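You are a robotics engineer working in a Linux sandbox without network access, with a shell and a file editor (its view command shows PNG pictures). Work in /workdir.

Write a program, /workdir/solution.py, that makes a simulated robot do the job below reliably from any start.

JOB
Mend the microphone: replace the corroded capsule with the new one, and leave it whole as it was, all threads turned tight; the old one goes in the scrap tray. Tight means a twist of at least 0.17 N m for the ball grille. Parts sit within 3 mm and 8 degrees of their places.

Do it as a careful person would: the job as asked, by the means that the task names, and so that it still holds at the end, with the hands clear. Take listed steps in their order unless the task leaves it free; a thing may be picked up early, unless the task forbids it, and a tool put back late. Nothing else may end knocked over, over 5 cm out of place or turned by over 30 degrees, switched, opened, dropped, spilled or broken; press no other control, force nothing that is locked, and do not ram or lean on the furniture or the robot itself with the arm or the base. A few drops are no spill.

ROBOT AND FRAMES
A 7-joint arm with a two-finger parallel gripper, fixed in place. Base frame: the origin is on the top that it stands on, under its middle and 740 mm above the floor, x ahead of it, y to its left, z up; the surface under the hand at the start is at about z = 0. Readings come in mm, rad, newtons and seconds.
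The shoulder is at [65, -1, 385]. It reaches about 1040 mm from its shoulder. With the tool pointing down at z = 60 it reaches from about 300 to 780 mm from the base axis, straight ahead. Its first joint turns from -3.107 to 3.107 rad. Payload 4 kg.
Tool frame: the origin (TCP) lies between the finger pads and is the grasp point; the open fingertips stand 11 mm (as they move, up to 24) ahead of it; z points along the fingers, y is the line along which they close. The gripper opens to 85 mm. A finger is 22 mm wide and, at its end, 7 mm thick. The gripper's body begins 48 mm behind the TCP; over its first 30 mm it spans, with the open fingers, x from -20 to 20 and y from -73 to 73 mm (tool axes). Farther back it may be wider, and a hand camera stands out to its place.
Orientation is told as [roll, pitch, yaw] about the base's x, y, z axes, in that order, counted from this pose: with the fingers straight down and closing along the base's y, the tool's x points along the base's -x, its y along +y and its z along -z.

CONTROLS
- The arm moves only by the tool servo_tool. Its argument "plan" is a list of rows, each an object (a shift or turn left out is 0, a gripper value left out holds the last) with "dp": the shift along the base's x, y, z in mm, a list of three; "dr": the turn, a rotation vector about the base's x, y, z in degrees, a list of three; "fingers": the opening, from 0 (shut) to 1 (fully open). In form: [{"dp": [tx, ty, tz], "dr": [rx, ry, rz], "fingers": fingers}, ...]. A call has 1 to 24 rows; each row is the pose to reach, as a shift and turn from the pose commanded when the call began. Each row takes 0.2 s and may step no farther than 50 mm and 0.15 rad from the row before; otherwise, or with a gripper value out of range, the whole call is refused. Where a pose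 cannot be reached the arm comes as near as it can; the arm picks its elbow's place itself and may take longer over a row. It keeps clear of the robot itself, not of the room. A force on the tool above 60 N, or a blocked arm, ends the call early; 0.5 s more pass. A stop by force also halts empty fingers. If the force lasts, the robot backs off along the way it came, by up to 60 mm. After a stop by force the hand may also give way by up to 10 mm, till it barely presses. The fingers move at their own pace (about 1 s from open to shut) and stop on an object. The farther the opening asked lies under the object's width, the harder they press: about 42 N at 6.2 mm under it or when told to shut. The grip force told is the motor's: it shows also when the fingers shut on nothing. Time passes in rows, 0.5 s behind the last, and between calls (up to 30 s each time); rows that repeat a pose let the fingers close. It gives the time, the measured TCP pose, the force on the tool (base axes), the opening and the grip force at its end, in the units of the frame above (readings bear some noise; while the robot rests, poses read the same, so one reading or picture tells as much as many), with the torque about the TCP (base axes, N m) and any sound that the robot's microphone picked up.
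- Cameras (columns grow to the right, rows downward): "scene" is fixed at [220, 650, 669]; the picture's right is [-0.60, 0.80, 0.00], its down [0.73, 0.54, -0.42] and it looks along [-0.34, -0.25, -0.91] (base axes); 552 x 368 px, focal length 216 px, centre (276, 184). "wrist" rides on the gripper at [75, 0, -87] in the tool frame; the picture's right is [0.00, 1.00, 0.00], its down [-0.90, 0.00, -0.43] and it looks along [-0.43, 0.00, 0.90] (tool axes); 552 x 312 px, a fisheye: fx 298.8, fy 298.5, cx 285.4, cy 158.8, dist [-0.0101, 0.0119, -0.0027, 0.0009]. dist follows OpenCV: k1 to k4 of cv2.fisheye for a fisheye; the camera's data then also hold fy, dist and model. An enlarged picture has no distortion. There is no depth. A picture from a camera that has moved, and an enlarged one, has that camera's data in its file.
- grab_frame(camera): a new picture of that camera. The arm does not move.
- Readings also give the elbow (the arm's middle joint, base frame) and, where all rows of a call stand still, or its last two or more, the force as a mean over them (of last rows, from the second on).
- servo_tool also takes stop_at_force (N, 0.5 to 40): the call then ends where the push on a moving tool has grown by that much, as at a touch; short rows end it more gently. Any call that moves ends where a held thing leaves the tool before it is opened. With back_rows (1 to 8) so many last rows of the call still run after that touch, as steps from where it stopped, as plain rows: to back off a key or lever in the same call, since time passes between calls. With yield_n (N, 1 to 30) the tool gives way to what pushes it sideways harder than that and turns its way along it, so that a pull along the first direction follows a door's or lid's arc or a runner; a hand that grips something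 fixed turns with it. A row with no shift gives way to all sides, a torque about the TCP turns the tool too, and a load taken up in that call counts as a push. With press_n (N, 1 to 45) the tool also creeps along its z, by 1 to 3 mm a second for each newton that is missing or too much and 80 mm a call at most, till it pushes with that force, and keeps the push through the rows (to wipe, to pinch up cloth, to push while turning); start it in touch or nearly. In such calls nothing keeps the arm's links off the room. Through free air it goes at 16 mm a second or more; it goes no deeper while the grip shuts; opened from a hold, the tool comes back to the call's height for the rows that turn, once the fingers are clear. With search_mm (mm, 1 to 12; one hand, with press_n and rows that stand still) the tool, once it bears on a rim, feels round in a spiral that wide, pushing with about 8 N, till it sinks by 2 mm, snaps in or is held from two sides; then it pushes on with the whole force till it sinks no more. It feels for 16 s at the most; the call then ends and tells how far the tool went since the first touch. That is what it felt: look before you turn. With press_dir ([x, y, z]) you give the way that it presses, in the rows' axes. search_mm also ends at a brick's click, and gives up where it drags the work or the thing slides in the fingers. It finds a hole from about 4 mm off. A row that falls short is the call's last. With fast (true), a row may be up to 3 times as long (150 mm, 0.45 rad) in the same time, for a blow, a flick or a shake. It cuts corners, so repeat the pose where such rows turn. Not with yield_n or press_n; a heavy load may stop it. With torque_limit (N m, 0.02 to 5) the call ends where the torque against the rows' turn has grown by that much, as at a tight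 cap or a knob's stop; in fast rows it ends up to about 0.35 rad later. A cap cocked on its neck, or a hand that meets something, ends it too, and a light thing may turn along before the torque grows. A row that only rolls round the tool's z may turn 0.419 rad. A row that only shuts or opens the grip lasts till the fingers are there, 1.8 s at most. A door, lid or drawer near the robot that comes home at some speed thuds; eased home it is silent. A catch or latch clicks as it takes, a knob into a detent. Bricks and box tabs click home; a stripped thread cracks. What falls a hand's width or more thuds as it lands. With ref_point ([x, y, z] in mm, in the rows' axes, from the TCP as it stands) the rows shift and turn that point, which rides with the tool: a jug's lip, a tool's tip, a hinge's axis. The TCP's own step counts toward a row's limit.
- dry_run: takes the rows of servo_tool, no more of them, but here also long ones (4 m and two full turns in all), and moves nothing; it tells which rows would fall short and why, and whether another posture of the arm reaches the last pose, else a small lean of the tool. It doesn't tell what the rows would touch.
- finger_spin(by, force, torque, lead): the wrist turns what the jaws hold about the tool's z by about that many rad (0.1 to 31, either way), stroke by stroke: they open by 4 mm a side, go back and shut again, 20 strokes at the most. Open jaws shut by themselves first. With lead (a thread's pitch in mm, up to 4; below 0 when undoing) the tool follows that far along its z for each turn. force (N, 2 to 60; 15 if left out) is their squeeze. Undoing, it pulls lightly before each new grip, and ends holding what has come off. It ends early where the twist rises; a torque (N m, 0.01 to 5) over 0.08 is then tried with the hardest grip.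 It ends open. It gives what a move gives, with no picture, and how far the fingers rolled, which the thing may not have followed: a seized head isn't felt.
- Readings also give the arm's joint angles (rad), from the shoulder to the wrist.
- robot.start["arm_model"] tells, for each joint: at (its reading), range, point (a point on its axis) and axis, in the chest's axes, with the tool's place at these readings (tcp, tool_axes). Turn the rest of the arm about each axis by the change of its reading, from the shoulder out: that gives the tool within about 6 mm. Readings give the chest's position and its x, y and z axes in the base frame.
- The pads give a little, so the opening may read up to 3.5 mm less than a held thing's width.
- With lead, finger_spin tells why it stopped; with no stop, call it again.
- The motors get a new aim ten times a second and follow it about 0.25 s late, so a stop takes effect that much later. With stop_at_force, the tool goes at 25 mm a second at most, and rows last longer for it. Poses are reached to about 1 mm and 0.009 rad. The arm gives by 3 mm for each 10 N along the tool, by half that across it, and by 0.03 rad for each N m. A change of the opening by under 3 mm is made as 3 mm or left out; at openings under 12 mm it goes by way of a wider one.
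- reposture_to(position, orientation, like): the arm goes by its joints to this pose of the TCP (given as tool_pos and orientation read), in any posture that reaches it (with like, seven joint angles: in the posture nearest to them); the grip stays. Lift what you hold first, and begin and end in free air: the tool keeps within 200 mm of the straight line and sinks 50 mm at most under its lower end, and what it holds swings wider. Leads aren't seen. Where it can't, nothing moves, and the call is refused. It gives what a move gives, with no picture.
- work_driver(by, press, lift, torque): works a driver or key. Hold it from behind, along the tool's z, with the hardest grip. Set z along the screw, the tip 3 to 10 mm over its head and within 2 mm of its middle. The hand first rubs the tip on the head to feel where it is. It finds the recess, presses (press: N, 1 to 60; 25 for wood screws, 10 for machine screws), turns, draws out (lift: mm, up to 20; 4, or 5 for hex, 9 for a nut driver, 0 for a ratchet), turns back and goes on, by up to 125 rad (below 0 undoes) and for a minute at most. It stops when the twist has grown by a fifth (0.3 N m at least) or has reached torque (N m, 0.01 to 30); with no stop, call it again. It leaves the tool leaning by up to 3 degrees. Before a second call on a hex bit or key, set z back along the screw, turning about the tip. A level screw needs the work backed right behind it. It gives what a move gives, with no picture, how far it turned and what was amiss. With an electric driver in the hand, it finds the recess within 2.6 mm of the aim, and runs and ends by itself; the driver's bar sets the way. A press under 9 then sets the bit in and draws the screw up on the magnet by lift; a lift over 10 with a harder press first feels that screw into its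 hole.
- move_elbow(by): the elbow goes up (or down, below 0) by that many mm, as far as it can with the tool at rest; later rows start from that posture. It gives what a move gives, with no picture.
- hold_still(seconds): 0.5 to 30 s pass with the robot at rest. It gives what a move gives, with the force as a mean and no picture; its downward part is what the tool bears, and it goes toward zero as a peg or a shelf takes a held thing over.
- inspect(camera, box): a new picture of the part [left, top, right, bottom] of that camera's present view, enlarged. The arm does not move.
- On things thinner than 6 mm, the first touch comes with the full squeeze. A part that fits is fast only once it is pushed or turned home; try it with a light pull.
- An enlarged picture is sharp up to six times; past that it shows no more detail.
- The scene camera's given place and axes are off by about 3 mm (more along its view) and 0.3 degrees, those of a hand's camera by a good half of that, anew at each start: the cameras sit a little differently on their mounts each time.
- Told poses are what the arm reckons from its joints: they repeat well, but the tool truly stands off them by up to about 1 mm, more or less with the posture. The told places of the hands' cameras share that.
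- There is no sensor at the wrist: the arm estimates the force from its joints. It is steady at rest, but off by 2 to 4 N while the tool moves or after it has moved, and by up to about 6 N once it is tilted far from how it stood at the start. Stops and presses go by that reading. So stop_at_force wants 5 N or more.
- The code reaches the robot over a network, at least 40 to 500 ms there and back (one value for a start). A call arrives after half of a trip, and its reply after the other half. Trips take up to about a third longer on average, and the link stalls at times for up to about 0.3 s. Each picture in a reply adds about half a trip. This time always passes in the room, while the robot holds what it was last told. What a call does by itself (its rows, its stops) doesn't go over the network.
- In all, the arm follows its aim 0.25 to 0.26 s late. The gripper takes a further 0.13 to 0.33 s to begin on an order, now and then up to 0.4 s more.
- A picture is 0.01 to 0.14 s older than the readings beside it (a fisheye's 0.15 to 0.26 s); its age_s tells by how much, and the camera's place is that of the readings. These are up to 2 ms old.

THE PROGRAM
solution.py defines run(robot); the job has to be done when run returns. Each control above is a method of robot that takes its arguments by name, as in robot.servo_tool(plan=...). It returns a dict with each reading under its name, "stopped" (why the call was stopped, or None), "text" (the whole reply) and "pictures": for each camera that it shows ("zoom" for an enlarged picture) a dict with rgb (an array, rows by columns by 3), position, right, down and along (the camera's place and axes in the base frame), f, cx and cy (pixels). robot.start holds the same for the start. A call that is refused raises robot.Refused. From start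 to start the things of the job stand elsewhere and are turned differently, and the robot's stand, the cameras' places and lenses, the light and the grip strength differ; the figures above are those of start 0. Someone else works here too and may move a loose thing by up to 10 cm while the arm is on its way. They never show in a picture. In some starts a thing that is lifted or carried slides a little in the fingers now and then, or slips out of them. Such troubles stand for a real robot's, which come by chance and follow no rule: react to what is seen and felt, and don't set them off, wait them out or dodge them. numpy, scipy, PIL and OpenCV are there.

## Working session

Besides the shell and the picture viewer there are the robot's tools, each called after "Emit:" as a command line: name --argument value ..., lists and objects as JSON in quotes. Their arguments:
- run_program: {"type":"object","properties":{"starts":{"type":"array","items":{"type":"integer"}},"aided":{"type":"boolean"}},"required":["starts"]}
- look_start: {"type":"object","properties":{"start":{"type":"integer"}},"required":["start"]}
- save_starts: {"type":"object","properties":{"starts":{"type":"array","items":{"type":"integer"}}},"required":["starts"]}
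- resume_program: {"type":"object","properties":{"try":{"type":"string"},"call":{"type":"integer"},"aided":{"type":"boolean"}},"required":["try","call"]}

Start 0 reads:
clock: 0.0
tool_pos: [101.3, 448.1, 396.7]
orientation: [0.0, -0.002, 0.0]
force: [0.0, 0.0, 0.0]
wrist_torque: [0.0, 0.0, 0.0]
gripper_width: 85.0
grip_force: 0.0
joint angles: [1.461, 0.351, -0.023, 1.457, 0.01, 1.332, 1.656]
elbow: [81.1, 143.1, 780.0]
chest position: [-0.1, -0.1, 384.8]
chest axes: [[1.0, 0.0004, 0.0], [-0.0004, 1.0, 0.0], [0.0, 0.0, 1.0]]
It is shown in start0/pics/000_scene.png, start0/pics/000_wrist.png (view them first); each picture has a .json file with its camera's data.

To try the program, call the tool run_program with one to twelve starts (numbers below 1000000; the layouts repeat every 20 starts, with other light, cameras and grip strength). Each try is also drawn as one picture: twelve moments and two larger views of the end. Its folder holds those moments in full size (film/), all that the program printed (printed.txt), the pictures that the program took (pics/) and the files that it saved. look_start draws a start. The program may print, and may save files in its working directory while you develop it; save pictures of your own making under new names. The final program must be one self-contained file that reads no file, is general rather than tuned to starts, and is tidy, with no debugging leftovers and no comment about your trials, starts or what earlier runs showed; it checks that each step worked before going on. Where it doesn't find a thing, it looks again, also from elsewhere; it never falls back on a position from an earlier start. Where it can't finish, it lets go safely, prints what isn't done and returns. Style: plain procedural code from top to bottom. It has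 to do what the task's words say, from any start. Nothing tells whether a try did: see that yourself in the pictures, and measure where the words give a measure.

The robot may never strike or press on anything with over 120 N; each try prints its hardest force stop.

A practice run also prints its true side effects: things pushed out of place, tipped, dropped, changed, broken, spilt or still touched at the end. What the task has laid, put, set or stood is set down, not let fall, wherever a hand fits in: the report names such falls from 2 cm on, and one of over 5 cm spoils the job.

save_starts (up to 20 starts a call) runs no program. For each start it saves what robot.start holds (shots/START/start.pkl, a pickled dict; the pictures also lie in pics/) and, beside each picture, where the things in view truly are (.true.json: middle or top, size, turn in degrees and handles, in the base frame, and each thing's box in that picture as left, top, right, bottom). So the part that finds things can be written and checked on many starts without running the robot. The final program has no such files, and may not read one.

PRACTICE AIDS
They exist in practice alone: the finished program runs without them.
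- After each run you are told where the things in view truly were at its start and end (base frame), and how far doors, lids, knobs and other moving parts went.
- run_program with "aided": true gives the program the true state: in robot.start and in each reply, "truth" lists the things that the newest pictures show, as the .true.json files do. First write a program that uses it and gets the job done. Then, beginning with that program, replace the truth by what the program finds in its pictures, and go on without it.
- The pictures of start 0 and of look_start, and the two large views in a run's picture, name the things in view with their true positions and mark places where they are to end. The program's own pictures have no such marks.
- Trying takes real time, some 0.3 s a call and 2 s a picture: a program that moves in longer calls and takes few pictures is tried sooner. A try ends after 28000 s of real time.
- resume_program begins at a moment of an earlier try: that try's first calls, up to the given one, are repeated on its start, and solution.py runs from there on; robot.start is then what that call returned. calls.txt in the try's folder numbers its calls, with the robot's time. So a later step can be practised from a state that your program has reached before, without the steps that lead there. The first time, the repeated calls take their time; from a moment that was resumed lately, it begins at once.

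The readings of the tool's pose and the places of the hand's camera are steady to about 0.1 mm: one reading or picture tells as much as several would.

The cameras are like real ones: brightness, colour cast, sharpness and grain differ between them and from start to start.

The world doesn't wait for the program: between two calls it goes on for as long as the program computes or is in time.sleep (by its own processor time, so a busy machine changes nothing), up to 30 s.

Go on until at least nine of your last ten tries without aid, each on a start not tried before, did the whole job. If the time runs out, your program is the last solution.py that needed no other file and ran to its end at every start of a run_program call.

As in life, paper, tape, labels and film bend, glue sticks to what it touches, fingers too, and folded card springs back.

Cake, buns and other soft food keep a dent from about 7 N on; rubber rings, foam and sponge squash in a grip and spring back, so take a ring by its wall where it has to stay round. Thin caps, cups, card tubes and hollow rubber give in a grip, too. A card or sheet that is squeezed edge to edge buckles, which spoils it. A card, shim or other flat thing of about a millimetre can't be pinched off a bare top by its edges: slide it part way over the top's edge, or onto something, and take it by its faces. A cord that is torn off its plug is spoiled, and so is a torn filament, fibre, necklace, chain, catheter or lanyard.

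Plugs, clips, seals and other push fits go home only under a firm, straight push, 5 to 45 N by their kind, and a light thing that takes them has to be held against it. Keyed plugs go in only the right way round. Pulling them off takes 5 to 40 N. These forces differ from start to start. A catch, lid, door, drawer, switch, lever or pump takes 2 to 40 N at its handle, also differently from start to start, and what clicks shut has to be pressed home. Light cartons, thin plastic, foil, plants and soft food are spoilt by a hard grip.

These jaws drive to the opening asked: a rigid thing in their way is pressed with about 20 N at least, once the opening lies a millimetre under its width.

```bash
cd /workdir; ls -laR . | head -50; cat start0/pics/*.json; nproc; python3 -V
```

```text
.:
total 16
drwxr-xr-x  4 agent agent 4096 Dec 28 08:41 .
drwxr-xr-x 22 root  root  4096 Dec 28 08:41 ..
drwxr-xr-x  2 agent agent 4096 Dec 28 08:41 pics
drwxr-xr-x  3 agent agent 4096 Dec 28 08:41 start0

./pics:
total 8
drwxr-xr-x 2 agent agent 4096 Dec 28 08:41 .
drwxr-xr-x 4 agent agent 4096 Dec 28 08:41 ..

./start0:
total 12
drwxr-xr-x 3 agent agent 4096 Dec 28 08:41 .
drwxr-xr-x 4 agent agent 4096 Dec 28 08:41 ..
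drwxr-xr-x 2 agent agent 4096 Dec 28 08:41 pics

./start0/pics:
total 460
drwxr-xr-x 2 agent agent   4096 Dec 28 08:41 .
drwxr-xr-x 3 agent agent   4096 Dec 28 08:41 ..
-rw-r--r-- 1 agent agent    194 Jan  1  1970 000_scene.json
-rw-r--r-- 1 agent agent 243765 Jan  1  1970 000_scene.png
-rw-r--r-- 1 agent agent    269 Jan  1  1970 000_wrist.json
-rw-r--r-- 1 agent agent 208176 Jan  1  1970 000_wrist.png
{"position": [220.0, 650.0, 669.0], "right": [-0.5994, 0.8004, 0.0], "down": [0.7269, 0.5443, -0.4187], "along": [-0.3352, -0.251, -0.9081], "f": 216.2, "cx": 276.0, "cy": 184.0, "age_s": 0.016}{"position": [25.7, 447.5, 483.5], "right": [-0.0025, 1.0, -0.0006], "down": [0.9016, 0.0026, 0.4325], "along": [0.4325, 0.0005, -0.9016], "f": 298.8, "cx": 285.4, "cy": 158.8, "fy": 298.5, "dist": [-0.0101, 0.0119, -0.0027, 0.0009], "model": "fisheye", "age_s": 0.259}2
Python 3.13.15
```

View /workdir/start0/pics/000_scene.png

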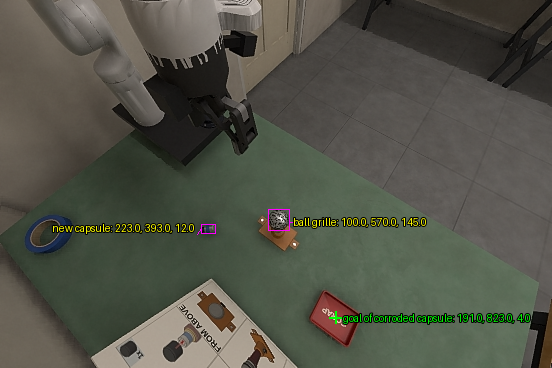

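View /workdir/start0/pics/000_wrist.png

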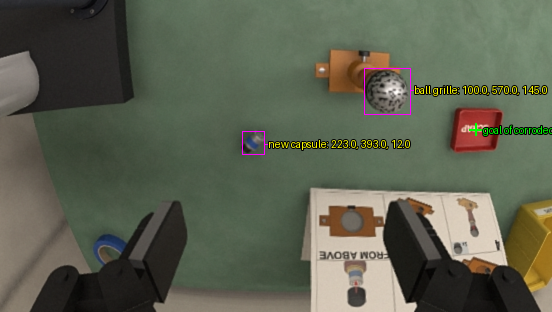

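Emit:
save_starts --starts '[0,1,2,3,4,5,6,7,8,9]'

```text
shots/0: start.pkl, pics/000_scene.true.json, pics/000_wrist.true.json
shots/1: start.pkl, pics/000_scene.true.json, pics/000_wrist.true.json
shots/2: start.pkl, pics/000_scene.true.json, pics/000_wrist.true.json
shots/3: start.pkl, pics/000_scene.true.json, pics/000_wrist.true.json
shots/4: start.pkl, pics/000_scene.true.json, pics/000_wrist.true.json
shots/5: start.pkl, pics/000_scene.true.json, pics/000_wrist.true.json
shots/6: start.pkl, pics/000_scene.true.json, pics/000_wrist.true.json
shots/7: start.pkl, pics/000_scene.true.json, pics/000_wrist.true.json
shots/8: start.pkl, pics/000_scene.true.json, pics/000_wrist.true.json
shots/9: start.pkl, pics/000_scene.true.json, pics/000_wrist.true.json
```

```bash
cd /workdir; cat > solution.py <<'EOF'
import numpy as np
def run(robot):
    print(robot.start.keys())
    for k,v in robot.start.items():
        if k!='pictures': print(k, v)
    r=robot.inspect(camera='scene', box=[80,268,310,368])
    print(r['text'])
    print({k:v for k,v in r['pictures']['zoom'].items() if k!='rgb'}, r['pictures']['zoom']['rgb'].shape)
    r=robot.inspect(camera='scene', box=[240,195,320,265])
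    r=robot.inspect(camera='scene', box=[180,210,240,250])
    r=robot.inspect(camera='wrist', box=[300,180,520,312])
    r=robot.inspect(camera='wrist', box=[305,40,425,125])
    r=robot.inspect(camera='wrist', box=[220,120,290,165])
    print(r['text'])
    print({k:v for k,v in r['pictures']['zoom'].items() if k!='rgb'}, r['pictures']['zoom']['rgb'].shape)
    plan=[dict(dp=[200*i/8,150*i/8,-60*i/8]) for i in range(1,9)]
    r=robot.servo_tool(plan=plan)
    print(r['text'])
    print(r.keys())
    r=robot.grab_frame(camera='wrist')
    r=robot.inspect(camera='wrist', box=[150,50,420,230])
EOF
```

```text
(no output)
```

Emit:
run_program --starts '[0]' --aided true

```text
start 0: the program ran to its end; ended at 4 s after 9 calls; force stops 0; side effects: none; picture: runs/002_start0/film.png
truly, at the start (base frame, mm): new capsule middle [223.0, 393.0, 12.0], turned -44.0 degrees; ball grille middle [100.0, 570.0, 145.0], turned -90.0 degrees; scrap tray top [191.0, 823.0, 4.0], turned -87.0 degrees
truly, at the end (base frame, mm): new capsule middle [223.0, 393.0, 12.0], turned -44.0 degrees; ball grille middle [100.0, 570.0, 145.0], turned -90.0 degrees; scrap tray top [191.0, 823.0, 4.0], turned -87.0 degrees; leaflet middle [427.0, 701.0, 133.0], turned -94.0 degrees; scrap tray middle [191.0, 823.0, 11.0], turned -87.0 degrees
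0]
chest position [-0.1, -0.1, 384.8]
chest axes [[1.0, 0.0004, 0.0], [-0.0004, 1.0, 0.0], [0.0, 0.0, 1.0]]
truth [{'name': 'new capsule', 'centre': [223.0, 393.0, 12.0], 'size': [24.0, 24.0, 37.0], 'yaw': -44.0, 'tilt': 90, 'foot_top_z': [0.0, 24.0]}, {'name': 'ball grille', 'centre': [100.0, 570.0, 145.0], 'size': [52.0, 52.0, 54.0], 'yaw': -90.0, 'tilt': 0, 'foot_top_z': [118.0, 172.0]}, {'name': 'scrap tray', 'top': [191.0, 823.0, 4.0], 'size': [100.0, 75.0], 'yaw': -87.0}]
arm_model {'at': [1.46102, 0.35064, -0.02339, 1.45805, 0.01082, 1.33238, 1.65614], 'range': [[-3.05433, 3.05433], [-2.19911, 2.19911], [-3.05433, 3.05433], [0.03491, 2.53073], [-3.05433, 3.05433], [-2.04204, 2.04204], [-3.05433, 3.05433]], 'point': [[60.0, 0.0, -128.3], [65.3, -0.6, 0.0], [79.6, 70.5, 197.6], [81.2, 142.9, 395.3], [92.2, 345.3, 346.2], [100.8, 447.9, 321.3], [101.1, 448.0, 153.8]], 'axis': [[0.0, 0.0, 1.0], [-0.994, 0.1096, 0.0], [-0.0376, -0.3414, -0.9392], [-0.9961, 0.0877, 0.008], [-0.0834, -0.9683, 0.2355], [-0.9964, 0.0852, -0.0025], [-0.0025, -0.0005, 1.0]], 'slides': [False, False, False, False, False, False, False], 'tcp': [101.5, 448.0, 11.8], 'tool_axes': [[-1.0, 0.0, -0.0025], [0.0, 1.0, 0.0005], [0.0025, 0.0005, -1.0]]}
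2.40 times; it has an f, cx and cy of its own
{'position': array([220., 650., 669.]), 'right': array([-0.5994,  0.8004,  0.    ]), 'down': array([ 0.7269,  0.5443, -0.4187]), 'along': array([-0.3352, -0.251 , -0.9081]), 'f': 518.9, 'cx': 470.4, 'cy': -73.6, 'age_s': 0.029} (368, 552, 3)
6.89 times; it has an f, cx and cy of its own
{'position': array([ 25.9, 447.5, 483.4]), 'right': array([-2.1e-03,  1.0e+00, -7.0e-04]), 'down': array([0.9016, 0.0022, 0.4325]), 'along': array([ 4.325e-01,  3.000e-04, -9.016e-01]), 'f': 2059.2, 'cx': 490.1, 'cy': 391.2, 'age_s': 0.253} (552, 552, 3)
clock: 3.1
tool_pos: [301.8, 597.4, 336.4]
orientation: [-0.002, 0.0, 0.0]
force: [-0.5, -0.4, -0.2]
wrist_torque: [0.09, -0.19, 0.0]
gripper_width: 85.0
grip_force: 0.1
joint angles: [1.189, 0.904, 0.017, 0.665, -0.014, 1.576, 1.963]
elbow: [188.0, 305.1, 645.0]
joints allow a turn about the tool's z of: [5.236, -1.222]
chest position: [-0.1, -0.1, 384.8]
chest axes: [[1.0, 0.0, 0.0], [0.0, 1.0, 0.0], [0.0, 0.0, 1.0]]
dict_keys(['stopped', 'text', 'clock', 'tool_pos', 'orientation', 'force', 'wrist_torque', 'gripper_width', 'grip_force', 'joint angles', 'elbow', "joints allow a turn about the tool's z of", 'chest position', 'chest axes', 'truth', 'pictures'])
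```

```bash
cd /workdir; ls runs/002_start0 runs/002_start0/*/; cat runs/002_start0/calls.txt; for i in 0 1 2 3 4 5 6 7 8 9; do cat shots/$i/pics/000_scene.true.json; echo; done; ls shots/0/pics
```

```text
runs/002_start0:
calls.txt
film
film.png
pics
printed.txt
solution.py

runs/002_start0/film/:
00_0s.png
01_0s.png
02_0s.png
03_0s.png
04_0s.png
05_0s.png
06_4s.png
07_4s.png
08_4s.png
09_4s.png
10_4s.png
11_4s.png

runs/002_start0/pics/:
000_scene.json
000_scene.png
000_wrist.json
000_wrist.png
001_zoom.json
001_zoom.png
002_zoom.json
002_zoom.png
003_zoom.json
003_zoom.png
004_zoom.json
004_zoom.png
005_zoom.json
005_zoom.png
006_zoom.json
006_zoom.png
008_wrist.json
008_wrist.png
009_zoom.json
009_zoom.png
1 0.1 s inspect
2 0.2 s inspect
3 0.4 s inspect
4 0.5 s inspect
5 0.7 s inspect
6 0.9 s inspect
7 3.1 s servo_tool
8 3.2 s grab_frame
9 3.4 s inspect
{"time_s": 0.0, "things": [{"name": "new capsule", "centre": [223.0, 393.0, 12.0], "size": [24.0, 24.0, 37.0], "yaw": -44.0, "tilt": 90, "foot_top_z": [0.0, 24.0], "box": [201, 224, 215, 233]}, {"name": "ball grille", "centre": [100.0, 570.0, 145.0], "size": [52.0, 52.0, 54.0], "yaw": -90.0, "tilt": 0, "foot_top_z": [118.0, 172.0], "box": [268, 209, 289, 230]}, {"name": "scrap tray", "top": [191.0, 823.0, 4.0], "size": [100.0, 75.0], "yaw": -87.0}]}
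{"time_s": 0.0, "things": [{"name": "new capsule", "centre": [698.0, 198.0, 12.0], "size": [24.0, 24.0, 37.0], "yaw": 115.0, "tilt": 90, "foot_top_z": [0.0, 24.0], "box": [174, 201, 183, 206]}, {"name": "ball grille", "centre": [580.0, 0.0, 145.0], "size": [52.0, 52.0, 54.0], "yaw": 0.0, "tilt": 0, "foot_top_z": [118.0, 172.0], "box": [159, 207, 176, 224]}, {"name": "scrap tray", "top": [487.0, 170.0, 4.0], "size": [100.0, 75.0], "yaw": -155.0}, {"name": "leaflet", "centre": [598.0, 353.0, 133.0], "size": [420.0, 193.0, 265.0], "yaw": -1.0, "tilt": 0, "foot_top_z": [0.0, 265.0], "box": [50, 136, 192, 239]}, {"name": "scrap tray", "centre": [487.0, 170.0, 11.0], "size": [110.0, 85.0, 22.0], "yaw": -155.0, "tilt": 0, "foot_top_z": [0.0, 22.0], "box": [114, 220, 152, 247]}]}
{"time_s": 0.0, "things": [{"name": "new capsule", "centre": [478.0, 108.0, 12.0], "size": [24.0, 24.0, 37.0], "yaw": -50.0, "tilt": 90, "foot_top_z": [0.0, 24.0], "box": [414, 255, 424, 267]}, {"name": "ball grille", "centre": [509.0, 226.0, 145.0], "size": [52.0, 52.0, 54.0], "yaw": -135.0, "tilt": 0, "foot_top_z": [118.0, 172.0], "box": [384, 220, 403, 240]}, {"name": "scrap tray", "top": [661.0, 243.0, 4.0], "size": [100.0, 75.0], "yaw": -54.0}, {"name": "leaflet", "centre": [732.0, 11.0, 133.0], "size": [420.0, 193.0, 265.0], "yaw": -145.0, "tilt": 0, "foot_top_z": [0.0, 265.0], "box": [347, 135, 499, 251]}]}
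{"time_s": 0.0, "things": [{"name": "new capsule", "centre": [208.0, 463.0, 12.0], "size": [24.0, 24.0, 37.0], "yaw": 63.0, "tilt": 90, "foot_top_z": [0.0, 24.0], "box": [254, 235, 267, 244]}, {"name": "ball grille", "centre": [100.0, 570.0, 145.0], "size": [52.0, 52.0, 54.0], "yaw": -90.0, "tilt": 0, "foot_top_z": [118.0, 172.0], "box": [228, 279, 251, 303]}, {"name": "scrap tray", "top": [231.0, 577.0, 4.0], "size": [100.0, 75.0], "yaw": -22.0}]}
{"time_s": 0.0, "things": [{"name": "new capsule", "centre": [263.0, 434.0, 12.0], "size": [24.0, 24.0, 37.0], "yaw": 91.0, "tilt": 90, "foot_top_z": [0.0, 24.0], "box": [203, 299, 216, 308]}, {"name": "ball grille", "centre": [150.0, 570.0, 145.0], "size": [52.0, 52.0, 54.0], "yaw": -90.0, "tilt": 0, "foot_top_z": [118.0, 172.0], "box": [243, 258, 261, 277]}, {"name": "scrap tray", "top": [242.0, 732.0, 4.0], "size": [100.0, 75.0], "yaw": -77.0}]}
{"time_s": 0.0, "things": [{"name": "new capsule", "centre": [227.0, 508.0, 12.0], "size": [24.0, 24.0, 37.0], "yaw": -158.0, "tilt": 90, "foot_top_z": [0.0, 24.0], "box": [256, 292, 267, 301]}, {"name": "ball grille", "centre": [150.0, 520.0, 145.0], "size": [52.0, 52.0, 54.0], "yaw": -90.0, "tilt": 0, "foot_top_z": [118.0, 172.0], "box": [227, 278, 245, 298]}, {"name": "scrap tray", "top": [210.0, 665.0, 4.0], "size": [100.0, 75.0], "yaw": -102.0}, {"name": "scrap tray", "centre": [210.0, 665.0, 11.0], "size": [110.0, 85.0, 22.0], "yaw": -102.0, "tilt": 0, "foot_top_z": [0.0, 22.0], "box": [258, 232, 293, 270]}]}
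{"time_s": 0.0, "things": [{"name": "new capsule", "centre": [56.0, 493.0, 12.0], "size": [24.0, 24.0, 37.0], "yaw": 16.0, "tilt": 90, "foot_top_z": [0.0, 24.0], "box": [340, 267, 357, 278]}, {"name": "ball grille", "centre": [200.0, 570.0, 145.0], "size": [52.0, 52.0, 54.0], "yaw": -90.0, "tilt": 0, "foot_top_z": [118.0, 172.0], "box": [279, 276, 306, 306]}, {"name": "scrap tray", "top": [306.0, 437.0, 4.0], "size": [100.0, 75.0], "yaw": 150.0}, {"name": "leaflet", "centre": [568.0, 504.0, 133.0], "size": [420.0, 193.0, 265.0], "yaw": -87.0, "tilt": 0, "foot_top_z": [0.0, 265.0], "box": [0, 128, 205, 358]}, {"name": "scrap tray", "centre": [306.0, 437.0, 11.0], "size": [110.0, 85.0, 22.0], "yaw": 150.0, "tilt": 0, "foot_top_z": [0.0, 22.0], "box": [229, 218, 278, 266]}]}
{"time_s": 0.0, "things": [{"name": "new capsule", "centre": [126.0, 548.0, 12.0], "size": [24.0, 24.0, 37.0], "yaw": 10.0, "tilt": 90, "foot_top_z": [0.0, 24.0], "box": [298, 277, 307, 291]}, {"name": "ball grille", "centre": [200.0, 570.0, 145.0], "size": [52.0, 52.0, 54.0], "yaw": -90.0, "tilt": 0, "foot_top_z": [118.0, 172.0], "box": [297, 301, 320, 329]}, {"name": "scrap tray", "top": [253.0, 424.0, 4.0], "size": [100.0, 75.0], "yaw": 43.0}]}
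{"time_s": 0.0, "things": [{"name": "new capsule", "centre": [317.0, 497.0, 12.0], "size": [24.0, 24.0, 37.0], "yaw": 92.0, "tilt": 90, "foot_top_z": [0.0, 24.0], "box": [241, 252, 248, 264]}, {"name": "ball grille", "centre": [150.0, 570.0, 145.0], "size": [52.0, 52.0, 54.0], "yaw": -90.0, "tilt": 0, "foot_top_z": [118.0, 172.0], "box": [288, 259, 306, 279]}, {"name": "scrap tray", "top": [254.0, 655.0, 4.0], "size": [100.0, 75.0], "yaw": 1.0}, {"name": "leaflet", "centre": [542.0, 481.0, 133.0], "size": [420.0, 193.0, 265.0], "yaw": -96.0, "tilt": 0, "foot_top_z": [0.0, 265.0], "box": [89, 174, 215, 346]}]}
{"time_s": 0.0, "things": [{"name": "new capsule", "centre": [191.0, 660.0, 12.0], "size": [24.0, 24.0, 37.0], "yaw": -7.0, "tilt": 90, "foot_top_z": [0.0, 24.0], "box": [284, 295, 295, 308]}, {"name": "ball grille", "centre": [100.0, 570.0, 145.0], "size": [52.0, 52.0, 54.0], "yaw": -90.0, "tilt": 0, "foot_top_z": [118.0, 172.0], "box": [277, 259, 294, 278]}, {"name": "scrap tray", "top": [125.0, 826.0, 4.0], "size": [100.0, 75.0], "yaw": -122.0}]}
000_scene.json
000_scene.png
000_scene.true.json
000_wrist.json
000_wrist.png
000_wrist.true.json
```

View /workdir/runs/002_start0/pics/009_zoom.png

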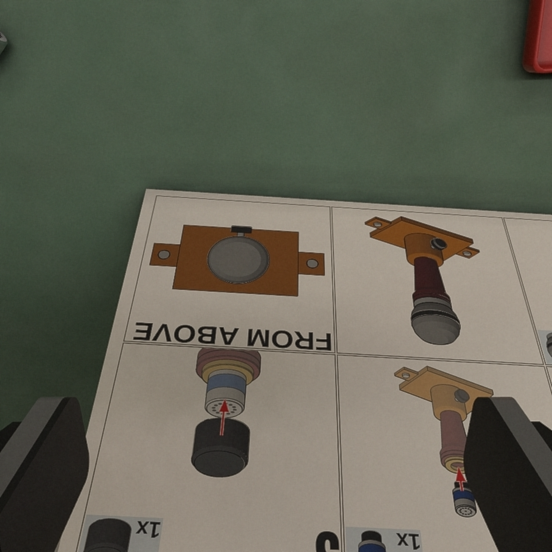

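View /workdir/runs/002_start0/pics/008_wrist.png

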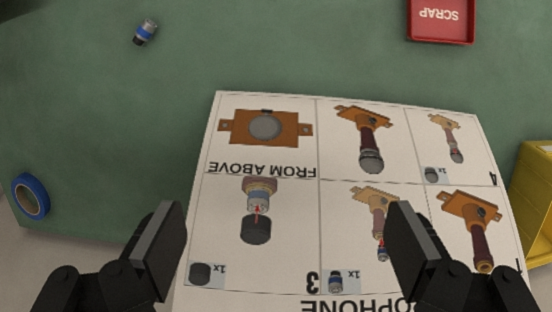

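View /workdir/runs/002_start0/pics/005_zoom.png

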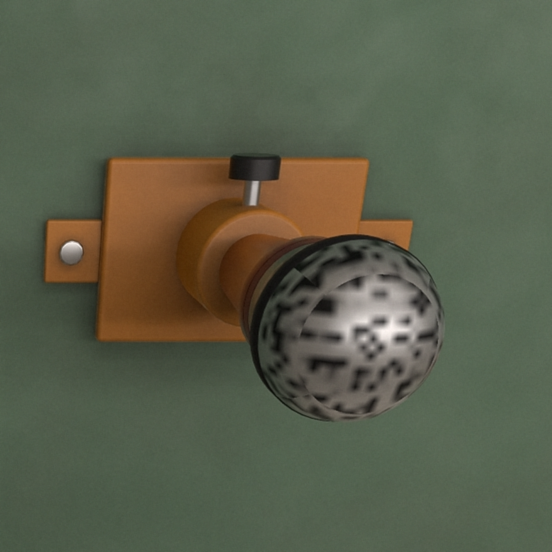

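View /workdir/runs/002_start0/pics/006_zoom.png

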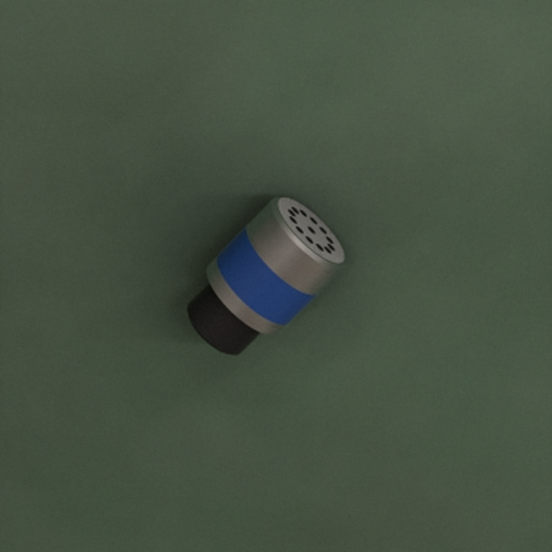

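View /workdir/runs/002_start0/film.png

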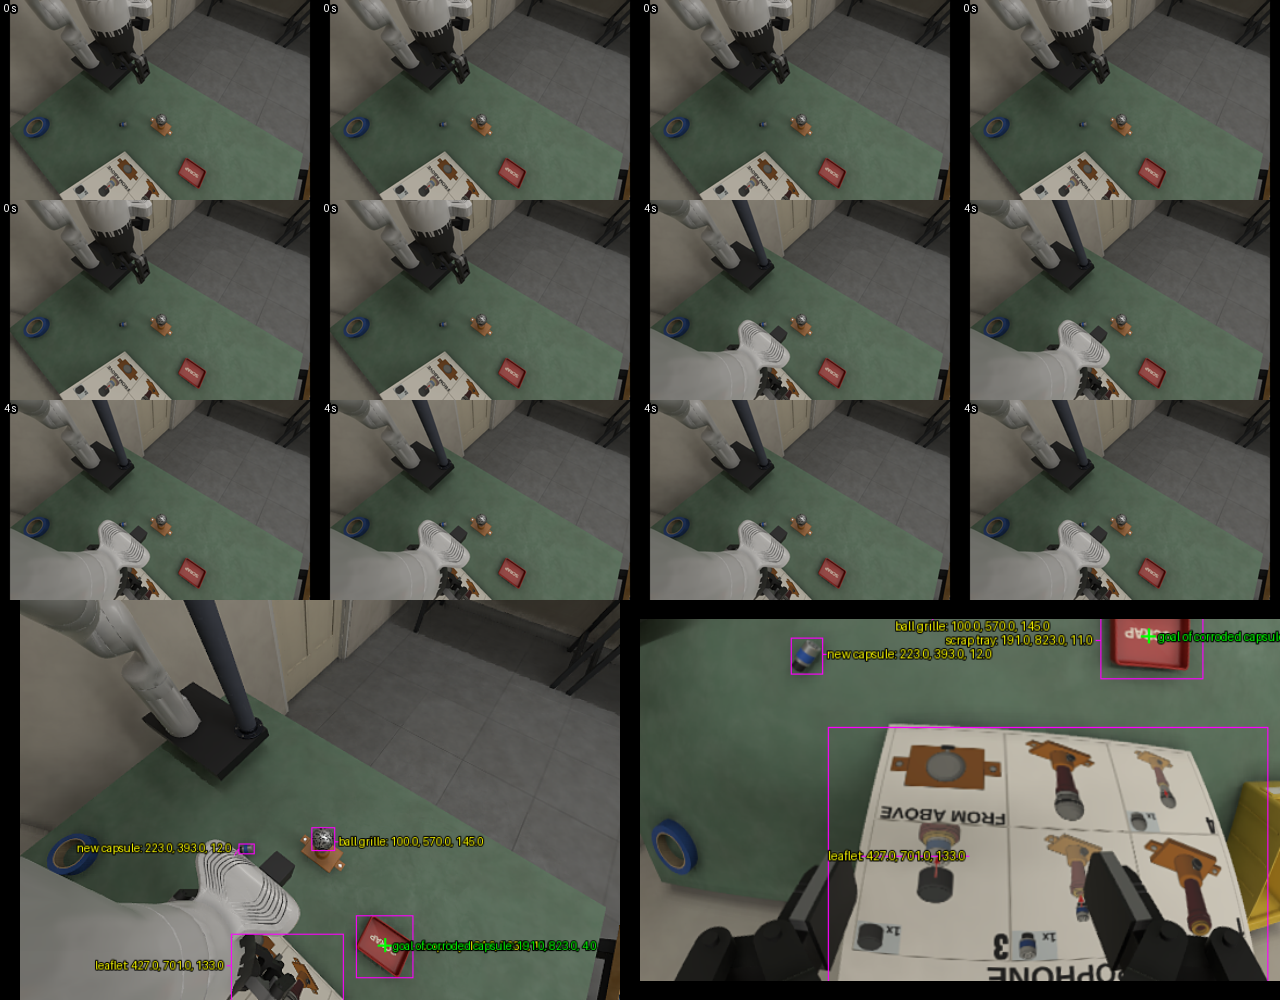

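```bash
cd /workdir; cat > /tmp/m.py <<'EOF'
from PIL import Image
import pickle
for part,rng in enumerate([range(0,5),range(5,10)]):
    W=Image.new('RGB',(1104,368*5))
    for j,i in enumerate(rng):
        W.paste(Image.open(f'shots/{i}/pics/000_scene.png'),(0,368*j))
        W.paste(Image.open(f'shots/{i}/pics/000_wrist.png'),(552,368*j))
        s=pickle.load(open(f'shots/{i}/start.pkl','rb'))
        print(i,s['tool_pos'],s['orientation'],s['joint angles'],s['chest position'],s['pictures']['scene']['position'],s['pictures']['scene']['f'],s['pictures']['wrist']['position'],s['pictures']['wrist']['f'])
    W.save(f'/tmp/all{part}.png')
EOF
python3 /tmp/m.py
```

```text
0 [101.3, 448.1, 396.7] [0.0, -0.002, 0.0] [1.461, 0.351, -0.023, 1.457, 0.01, 1.332, 1.656] [-0.1, -0.1, 384.8] [220. 650. 669.] 216.2 [ 25.7 447.5 483.5] 298.8
1 [542.1, 145.1, 383.9] [0.0, -0.002, -0.002] [-0.136, 0.599, -0.784, 1.274, 0.414, 1.428, 2.527] [-0.1, -0.2, 384.8] [ 400. -650.  669.] 211.3 [467.5 145.3 470.9] 298.8
2 [451.4, 87.2, 418.4] [0.0, 0.0, 0.0] [-0.55, 0.429, -1.14, 1.536, 0.391, 1.429, 2.531] [-0.0, 0.0, 384.9] [ 50.  650.  668.9] 235.6 [376.9  87.8 505.3] 298.8
3 [332.2, 317.3, 372.5] [0.0, 0.0, -0.003] [0.815, 0.297, -0.059, 1.618, 0.017, 1.229, 2.262] [-0.2, -0.0, 384.6] [ 50. 500. 829.] 271.1 [257.8 317.9 459.6] 298.8
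4 [-92.0, 365.0, 451.0] [0.002, 0.0, 0.001] [1.253, 0.335, -0.998, 1.468, 0.283, 1.489, 0.894] [0.0, -0.1, 384.9] [220. 650. 829.] 218.3 [-166.9  365.4  538.3] 298.8
5 [7.9, 459.9, 349.5] [0.0, -0.002, 0.0] [1.625, 0.415, -0.084, 1.518, 0.038, 1.208, 1.426] [-0.1, 0.0, 384.5] [220. 650. 829.] 212.6 [-66.5 459.5 436.4] 298.8
6 [430.0, 332.9, 377.4] [0.0, 0.0, 0.0] [0.682, 0.475, -0.075, 1.33, 0.035, 1.337, 2.382] [-0.0, -0.1, 384.8] [220. 650. 669.] 249.8 [355.2 332.3 464.4] 298.8
7 [-2.2, 375.6, 443.1] [0.002, 0.0, 0.0] [1.698, 0.168, -0.038, 1.553, 0.007, 1.419, 1.403] [-0.0, -0.1, 385.0] [220. 500. 669.] 185.9 [-76.9 374.9 530.2] 298.8
8 [414.0, 198.9, 410.0] [0.0, 0.0, 0.002] [0.037, 0.304, -0.637, 1.55, 0.183, 1.349, 2.452] [-0.0, 0.1, 384.8] [220. 650. 829.] 220.4 [339.9 198.8 496.9] 298.8
9 [-195.6, 385.2, 428.0] [0.0, 0.0, 0.0] [2.592, 0.405, 0.682, 1.351, -0.251, 1.473, 1.216] [-0.2, -0.2, 384.8] [ 50. 500. 829.] 212.5 [-271.5  385.   514.9] 298.8
```

View /tmp/all0.png

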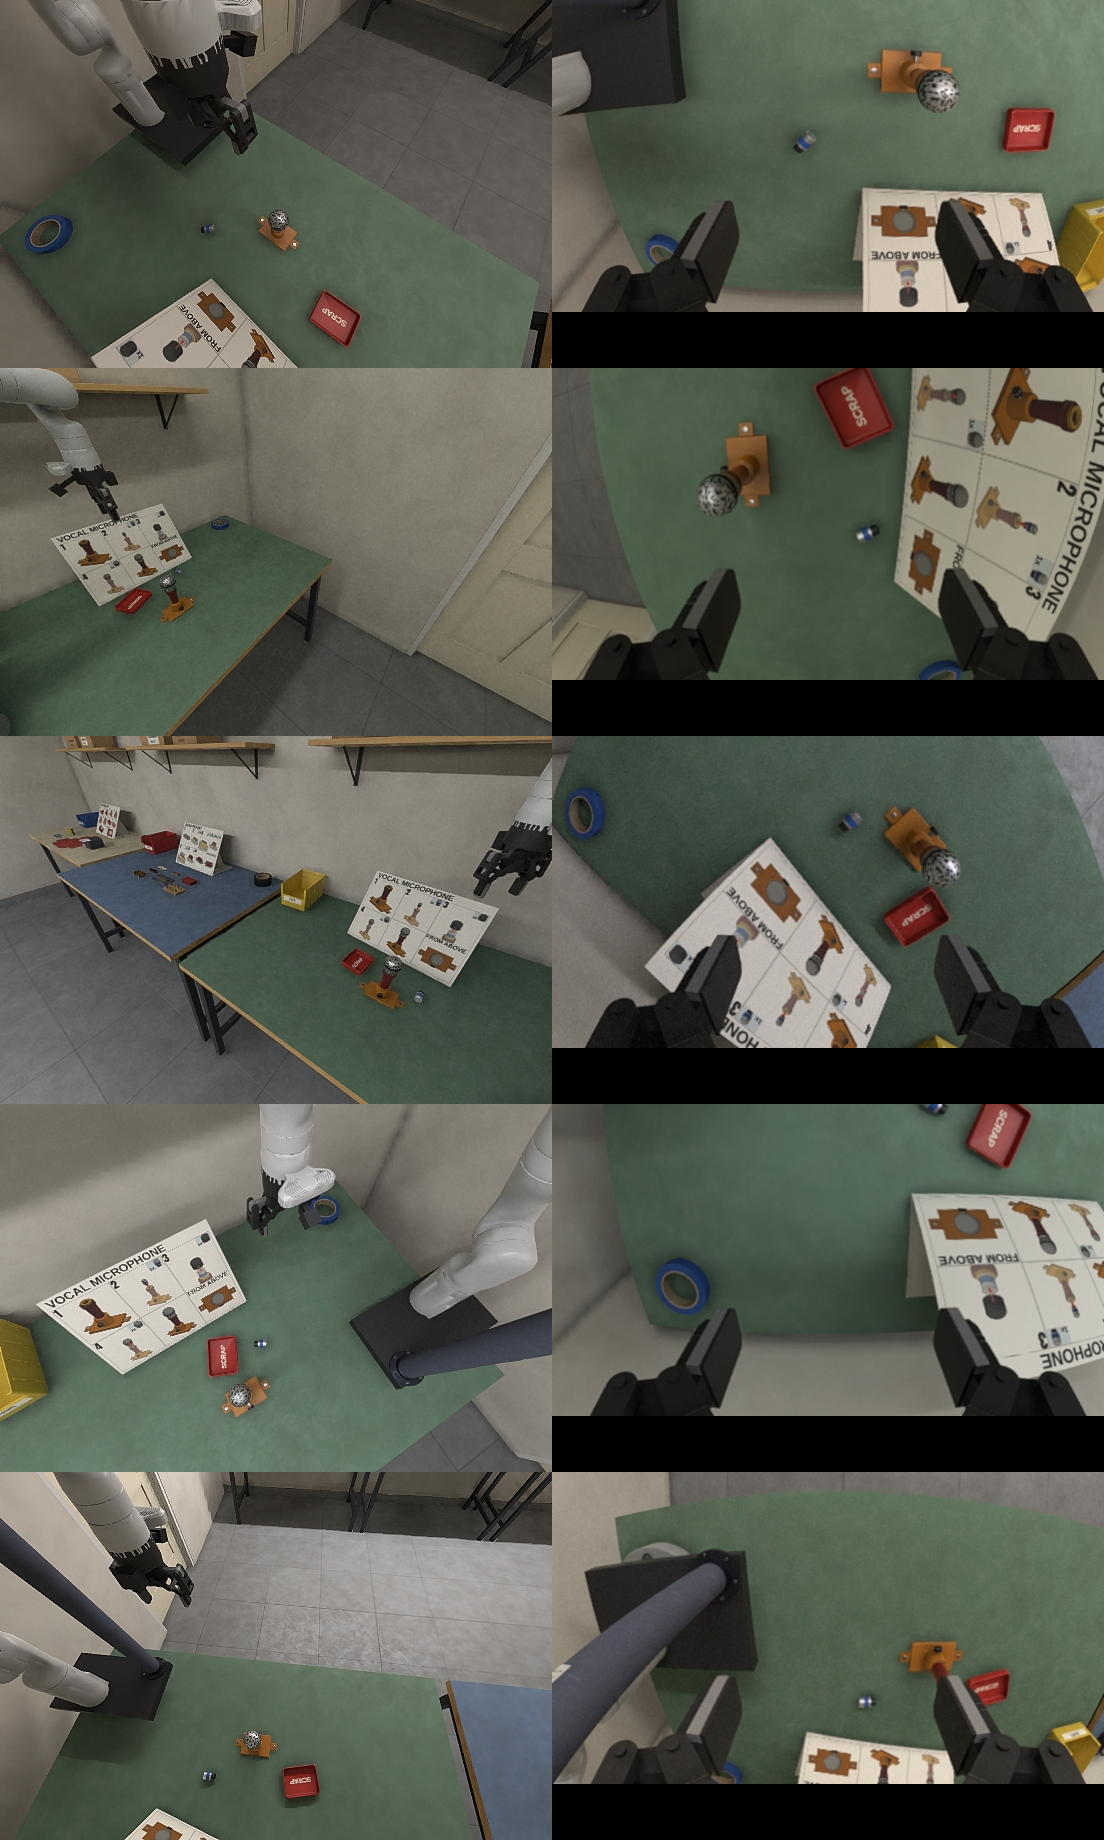

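View /tmp/all1.png

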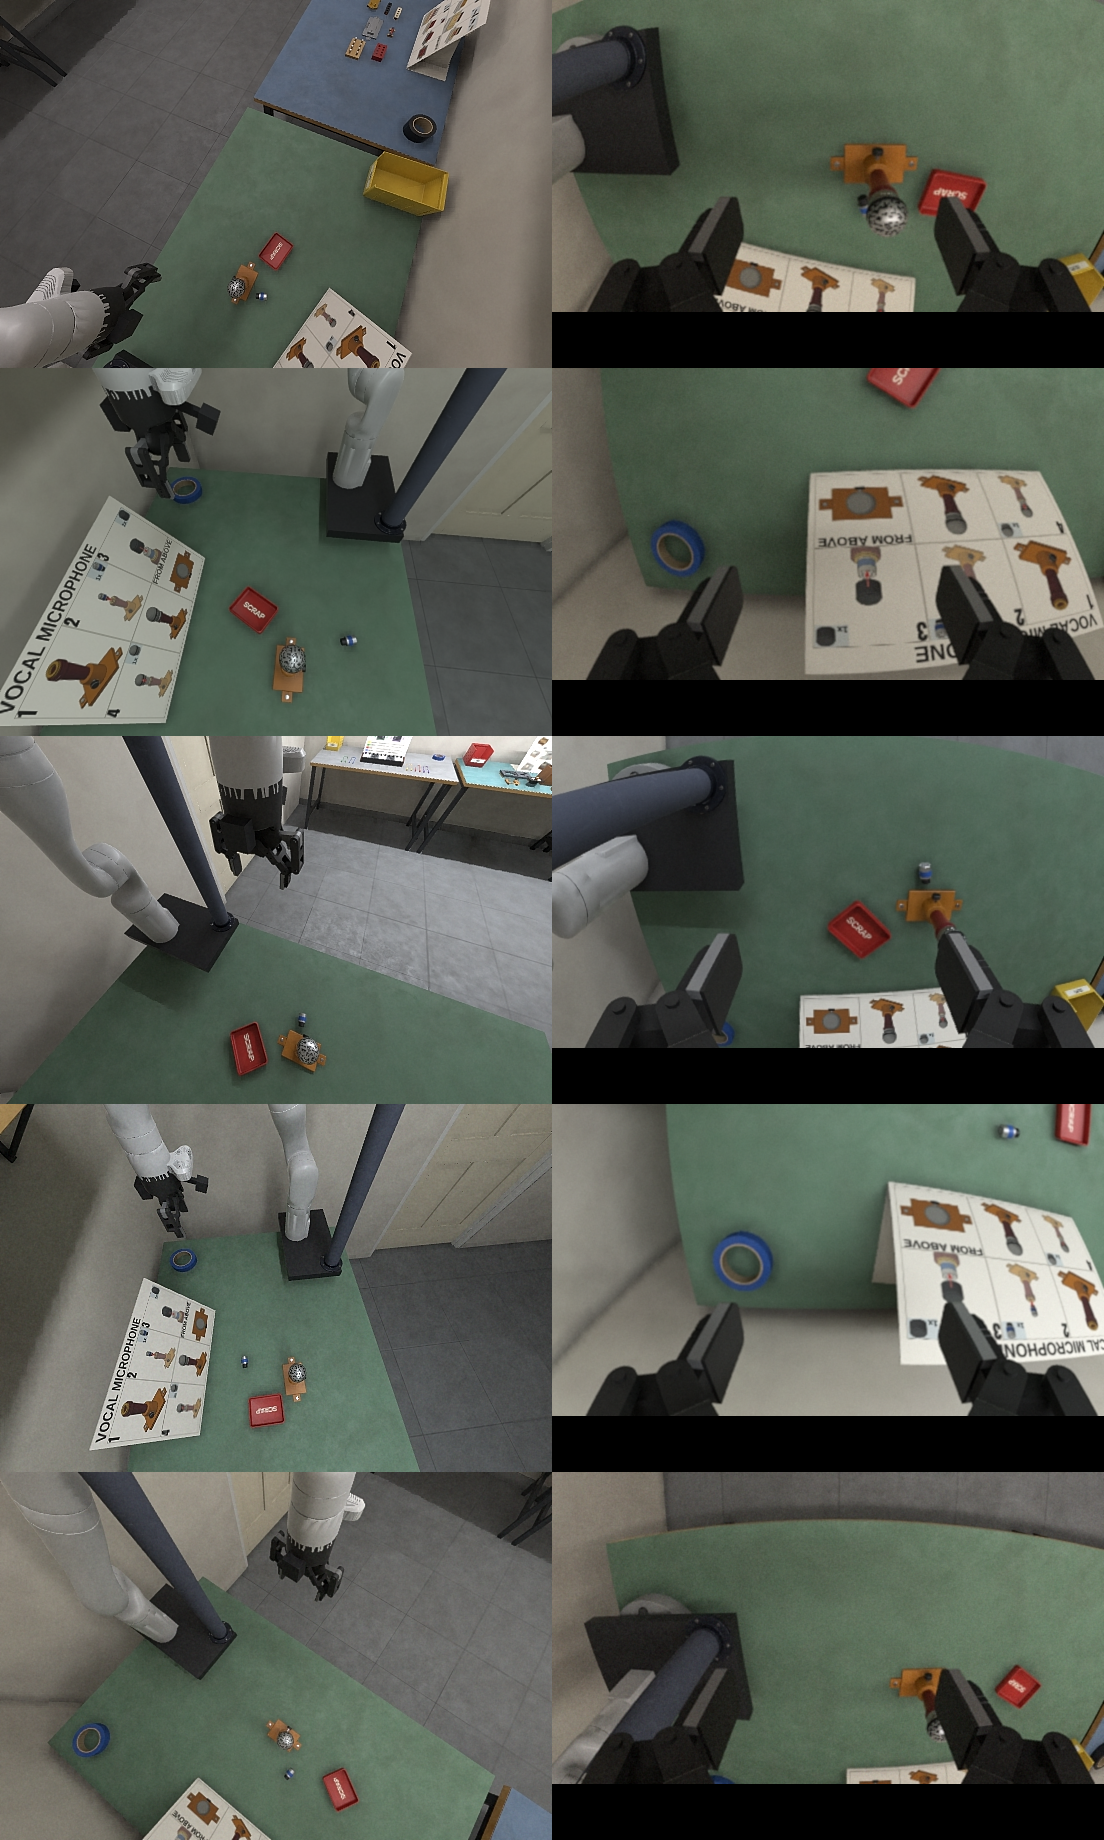

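```bash
cd /workdir; cat > solution.py <<'EOF'
import numpy as np
def run(robot):
    robot.inspect(camera='scene', box=[30,105,255,280])
    robot.inspect(camera='scene', box=[40,150,160,270])
    robot.inspect(camera='scene', box=[125,115,250,240])
    robot.inspect(camera='scene', box=[170,120,240,190])
    robot.inspect(camera='scene', box=[125,150,195,220])
EOF
```

```text
(no output)
```

Emit:
run_program --starts '[3]' --aided true

```text
start 3: the program ran to its end; ended at 2 s after 5 calls; force stops 0; side effects: none; picture: runs/003_start3/film.png
truly, at the start (base frame, mm): new capsule middle [208.0, 463.0, 12.0], turned 63.0 degrees; ball grille middle [100.0, 570.0, 145.0], turned -90.0 degrees; scrap tray top [231.0, 577.0, 4.0], turned -22.0 degrees
truly, at the end (base frame, mm): new capsule middle [208.0, 463.0, 12.0], turned 63.0 degrees; ball grille middle [100.0, 570.0, 145.0], turned -90.0 degrees; scrap tray top [231.0, 577.0, 4.0], turned -22.0 degrees
```

```bash
cd /workdir; cat > tile.py <<'EOF'
import sys
from PIL import Image, ImageDraw
out=sys.argv[1]; cols=int(sys.argv[2]); sc=float(sys.argv[3]); fs=sys.argv[4:]
ims=[Image.open(f).convert('RGB') for f in fs]
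ims=[i.resize((int(i.width*sc),int(i.height*sc)),Image.LANCZOS) if sc!=1 else i for i in ims]
w=max(i.width for i in ims); h=max(i.height for i in ims)
rows=(len(ims)+cols-1)//cols
W=Image.new('RGB',(w*cols,h*rows))
d=ImageDraw.Draw(W)
for k,(i,f) in enumerate(zip(ims,fs)):
    W.paste(i,(w*(k%cols),h*(k//cols))); d.text((w*(k%cols)+3,h*(k//cols)+3),'/'.join(f.split('/')[-3:]).replace('/pics',''),fill=(255,255,0))
W.save(out)
EOF
python3 tile.py /tmp/t.png 3 1 runs/003_start3/pics/*zoom.png
```

```text
(no output)
```

View /tmp/t.png

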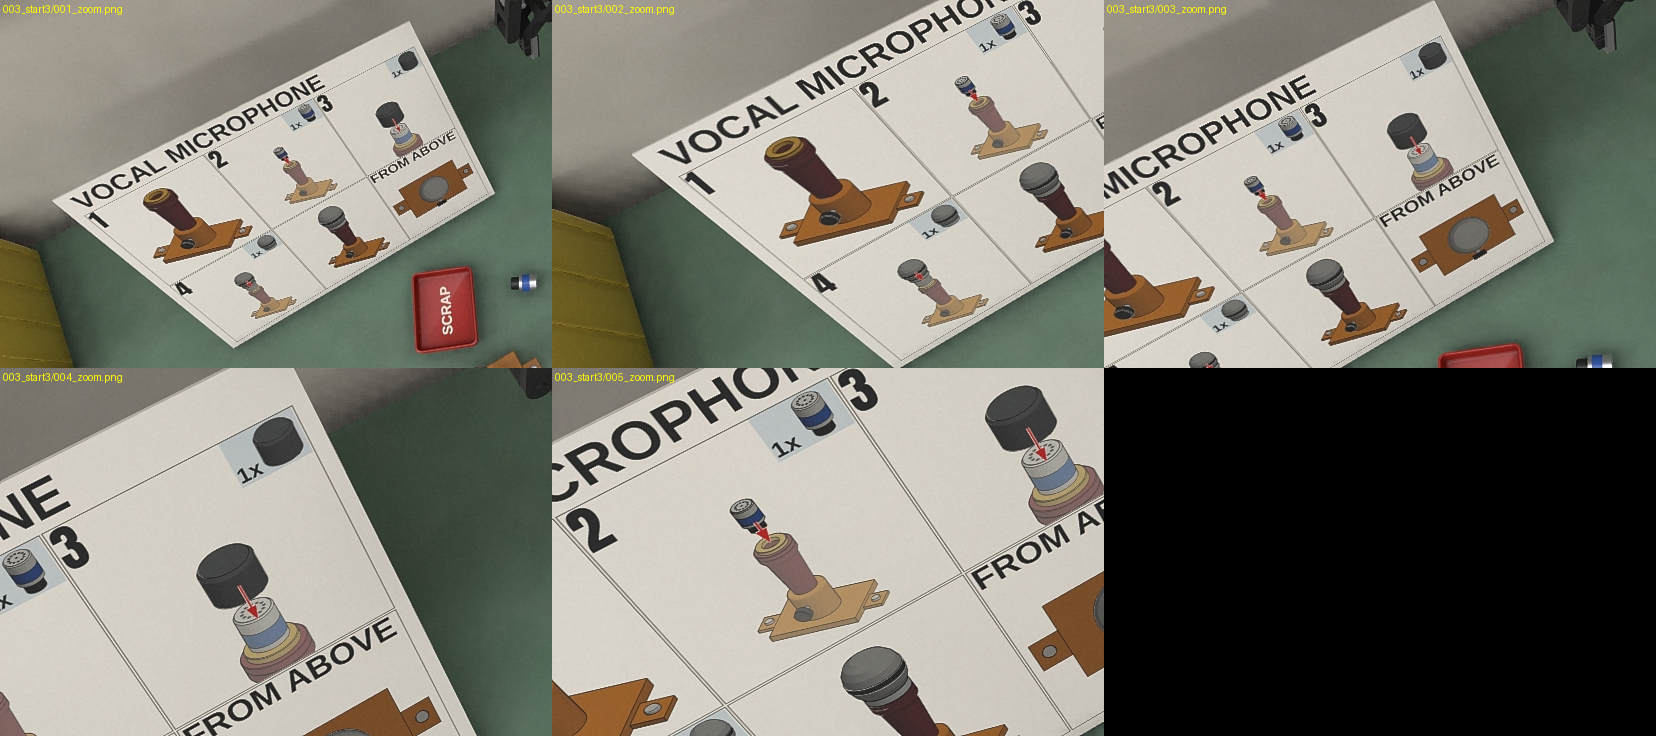

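```bash
cd /workdir; cat > lib.py <<'EOF'
import numpy as np, cv2
from scipy.spatial.transform import Rotation as Rot
R0=np.diag([-1.,1.,-1.])
Z=np.array([0,0,1.])
S={}
def call(name,**kw):
    r=getattr(S['robot'],name)(**kw)
    if 'tool_pos' in r: S['r']=r
    return r
def pose():
    r=S['r']; return np.array(r['tool_pos'],float), Rot.from_euler('xyz',r['orientation']).as_matrix()@R0
def down(psi,tilt=0):
    # tool x (camera side) points at azimuth psi; tilt>0 leans the hand's body toward the camera side
    return Rot.from_euler('z',psi-180,degrees=True).as_matrix()@Rot.from_euler('y',-tilt,degrees=True).as_matrix()@R0
def brief(tag,r=None):
    r=r or S['r']
    print(tag,'t',r['clock'],'p',r['tool_pos'],'o',r['orientation'],'F',r['force'],'T',r['wrist_torque'],'w',r['gripper_width'],r['grip_force'],'stop',r['stopped'], 'q',r['joint angles'])
def go(p,R=None,fingers=None,step=35,fix=0,**kw):
    for it in range(1+fix):
        p0,Rn=pose()
        dp=np.array(p,float)-p0
        dr=np.zeros(3) if R is None else Rot.from_matrix(R@Rn.T).as_rotvec()
        if it and np.linalg.norm(dp)<0.25 and np.linalg.norm(dr)<0.003: break
        n=int(max(1,np.ceil(np.linalg.norm(dp)/step),np.ceil(np.linalg.norm(dr)/0.13)))
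        done=0
        while done<n:
            m=min(23,n-done)
            plan=[dict(dp=list(dp*(i+1)/n),dr=list(np.degrees(dr)*(i+1)/n)) for i in range(m)]
            plan.append(dict(plan[-1]))
            if fingers is not None:
                for q in plan: q['fingers']=fingers
            r=call('servo_tool',plan=plan,**kw); done+=m
            if r['stopped']: print('STOP',r['stopped']); return r
    return r
def grip(w):
    return call('servo_tool',plan=[dict(fingers=float(np.clip(w/85,0,1)))])
def truth(name,r=None):
    for t in (r or S['r']).get('truth',[]):
        if t['name']==name: return t
def project(c,P):
    d=np.atleast_2d(P)-c['position']; x,y,z=d@c['right'],d@c['down'],d@c['along']
    if c.get('model')=='fisheye':
        rr=np.hypot(x,y)+1e-9; th=np.arctan2(rr,z); k=c['dist']
        td=th*(1+k[0]*th**2+k[1]*th**4+k[2]*th**6+k[3]*th**8)
        return np.c_[c['cx']+c['f']*td*x/rr,c['cy']+c['fy']*td*y/rr]
    return np.c_[c['cx']+c['f']*x/z,c['cy']+c['f']*y/z]
def wristcam():
    p,R=pose(); c=dict(S['cam']); 
    c['position']=p+R@c['position']
    for k in ('right','down','along'): c[k]=R@c[k]
    return c
def zoom(P,rad):
    c=wristcam(); u,v=project(c,P)[0]; h=rad*c['f']/np.linalg.norm(P-c['position'])
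    box=[int(max(0,u-h)),int(max(0,v-h)),int(min(552,u+h)),int(min(312,v+h))]
    return call('inspect',camera='wrist',box=box)['pictures']['zoom']
def init(robot):
    S['robot']=robot; S['r']=robot.start
    p,R=pose()
    c=robot.start.get('pictures',{}).get('wrist') or robot.grab_frame(camera='wrist')['pictures']['wrist']
    c={k:v for k,v in c.items() if k!='rgb'}
    c['position']=R.T@(c['position']-p)
    for k in ('right','down','along'): c[k]=R.T@c[k]
    S['cam']=c
EOF
cat > m.py <<'EOF'
def run(robot):
    init(robot)
    M=np.array([100,570,0.])
    az=80
    go(M+[0,0,300],down(az+90))
    brief('above')
    # side view
    R=down(az+90,55)
    go(M+[0,0,145]-R[:,2]*70+[0,0,40],R)
    brief('side')
    call('grab_frame',camera='wrist')
    go(M+[0,0,145]-R[:,2]*70,R)
    brief('side')
    zoom(M+[0,0,140],45)
    zoom(M+[0,0,90],95)
    go(M+[0,0,260],R)
    go(M+[0,0,230],down(az+90),fix=2)
    brief('above')
    zoom(M+[0,0,145],45)
EOF
cat lib.py m.py > solution.py
```

```text
(no output)
```

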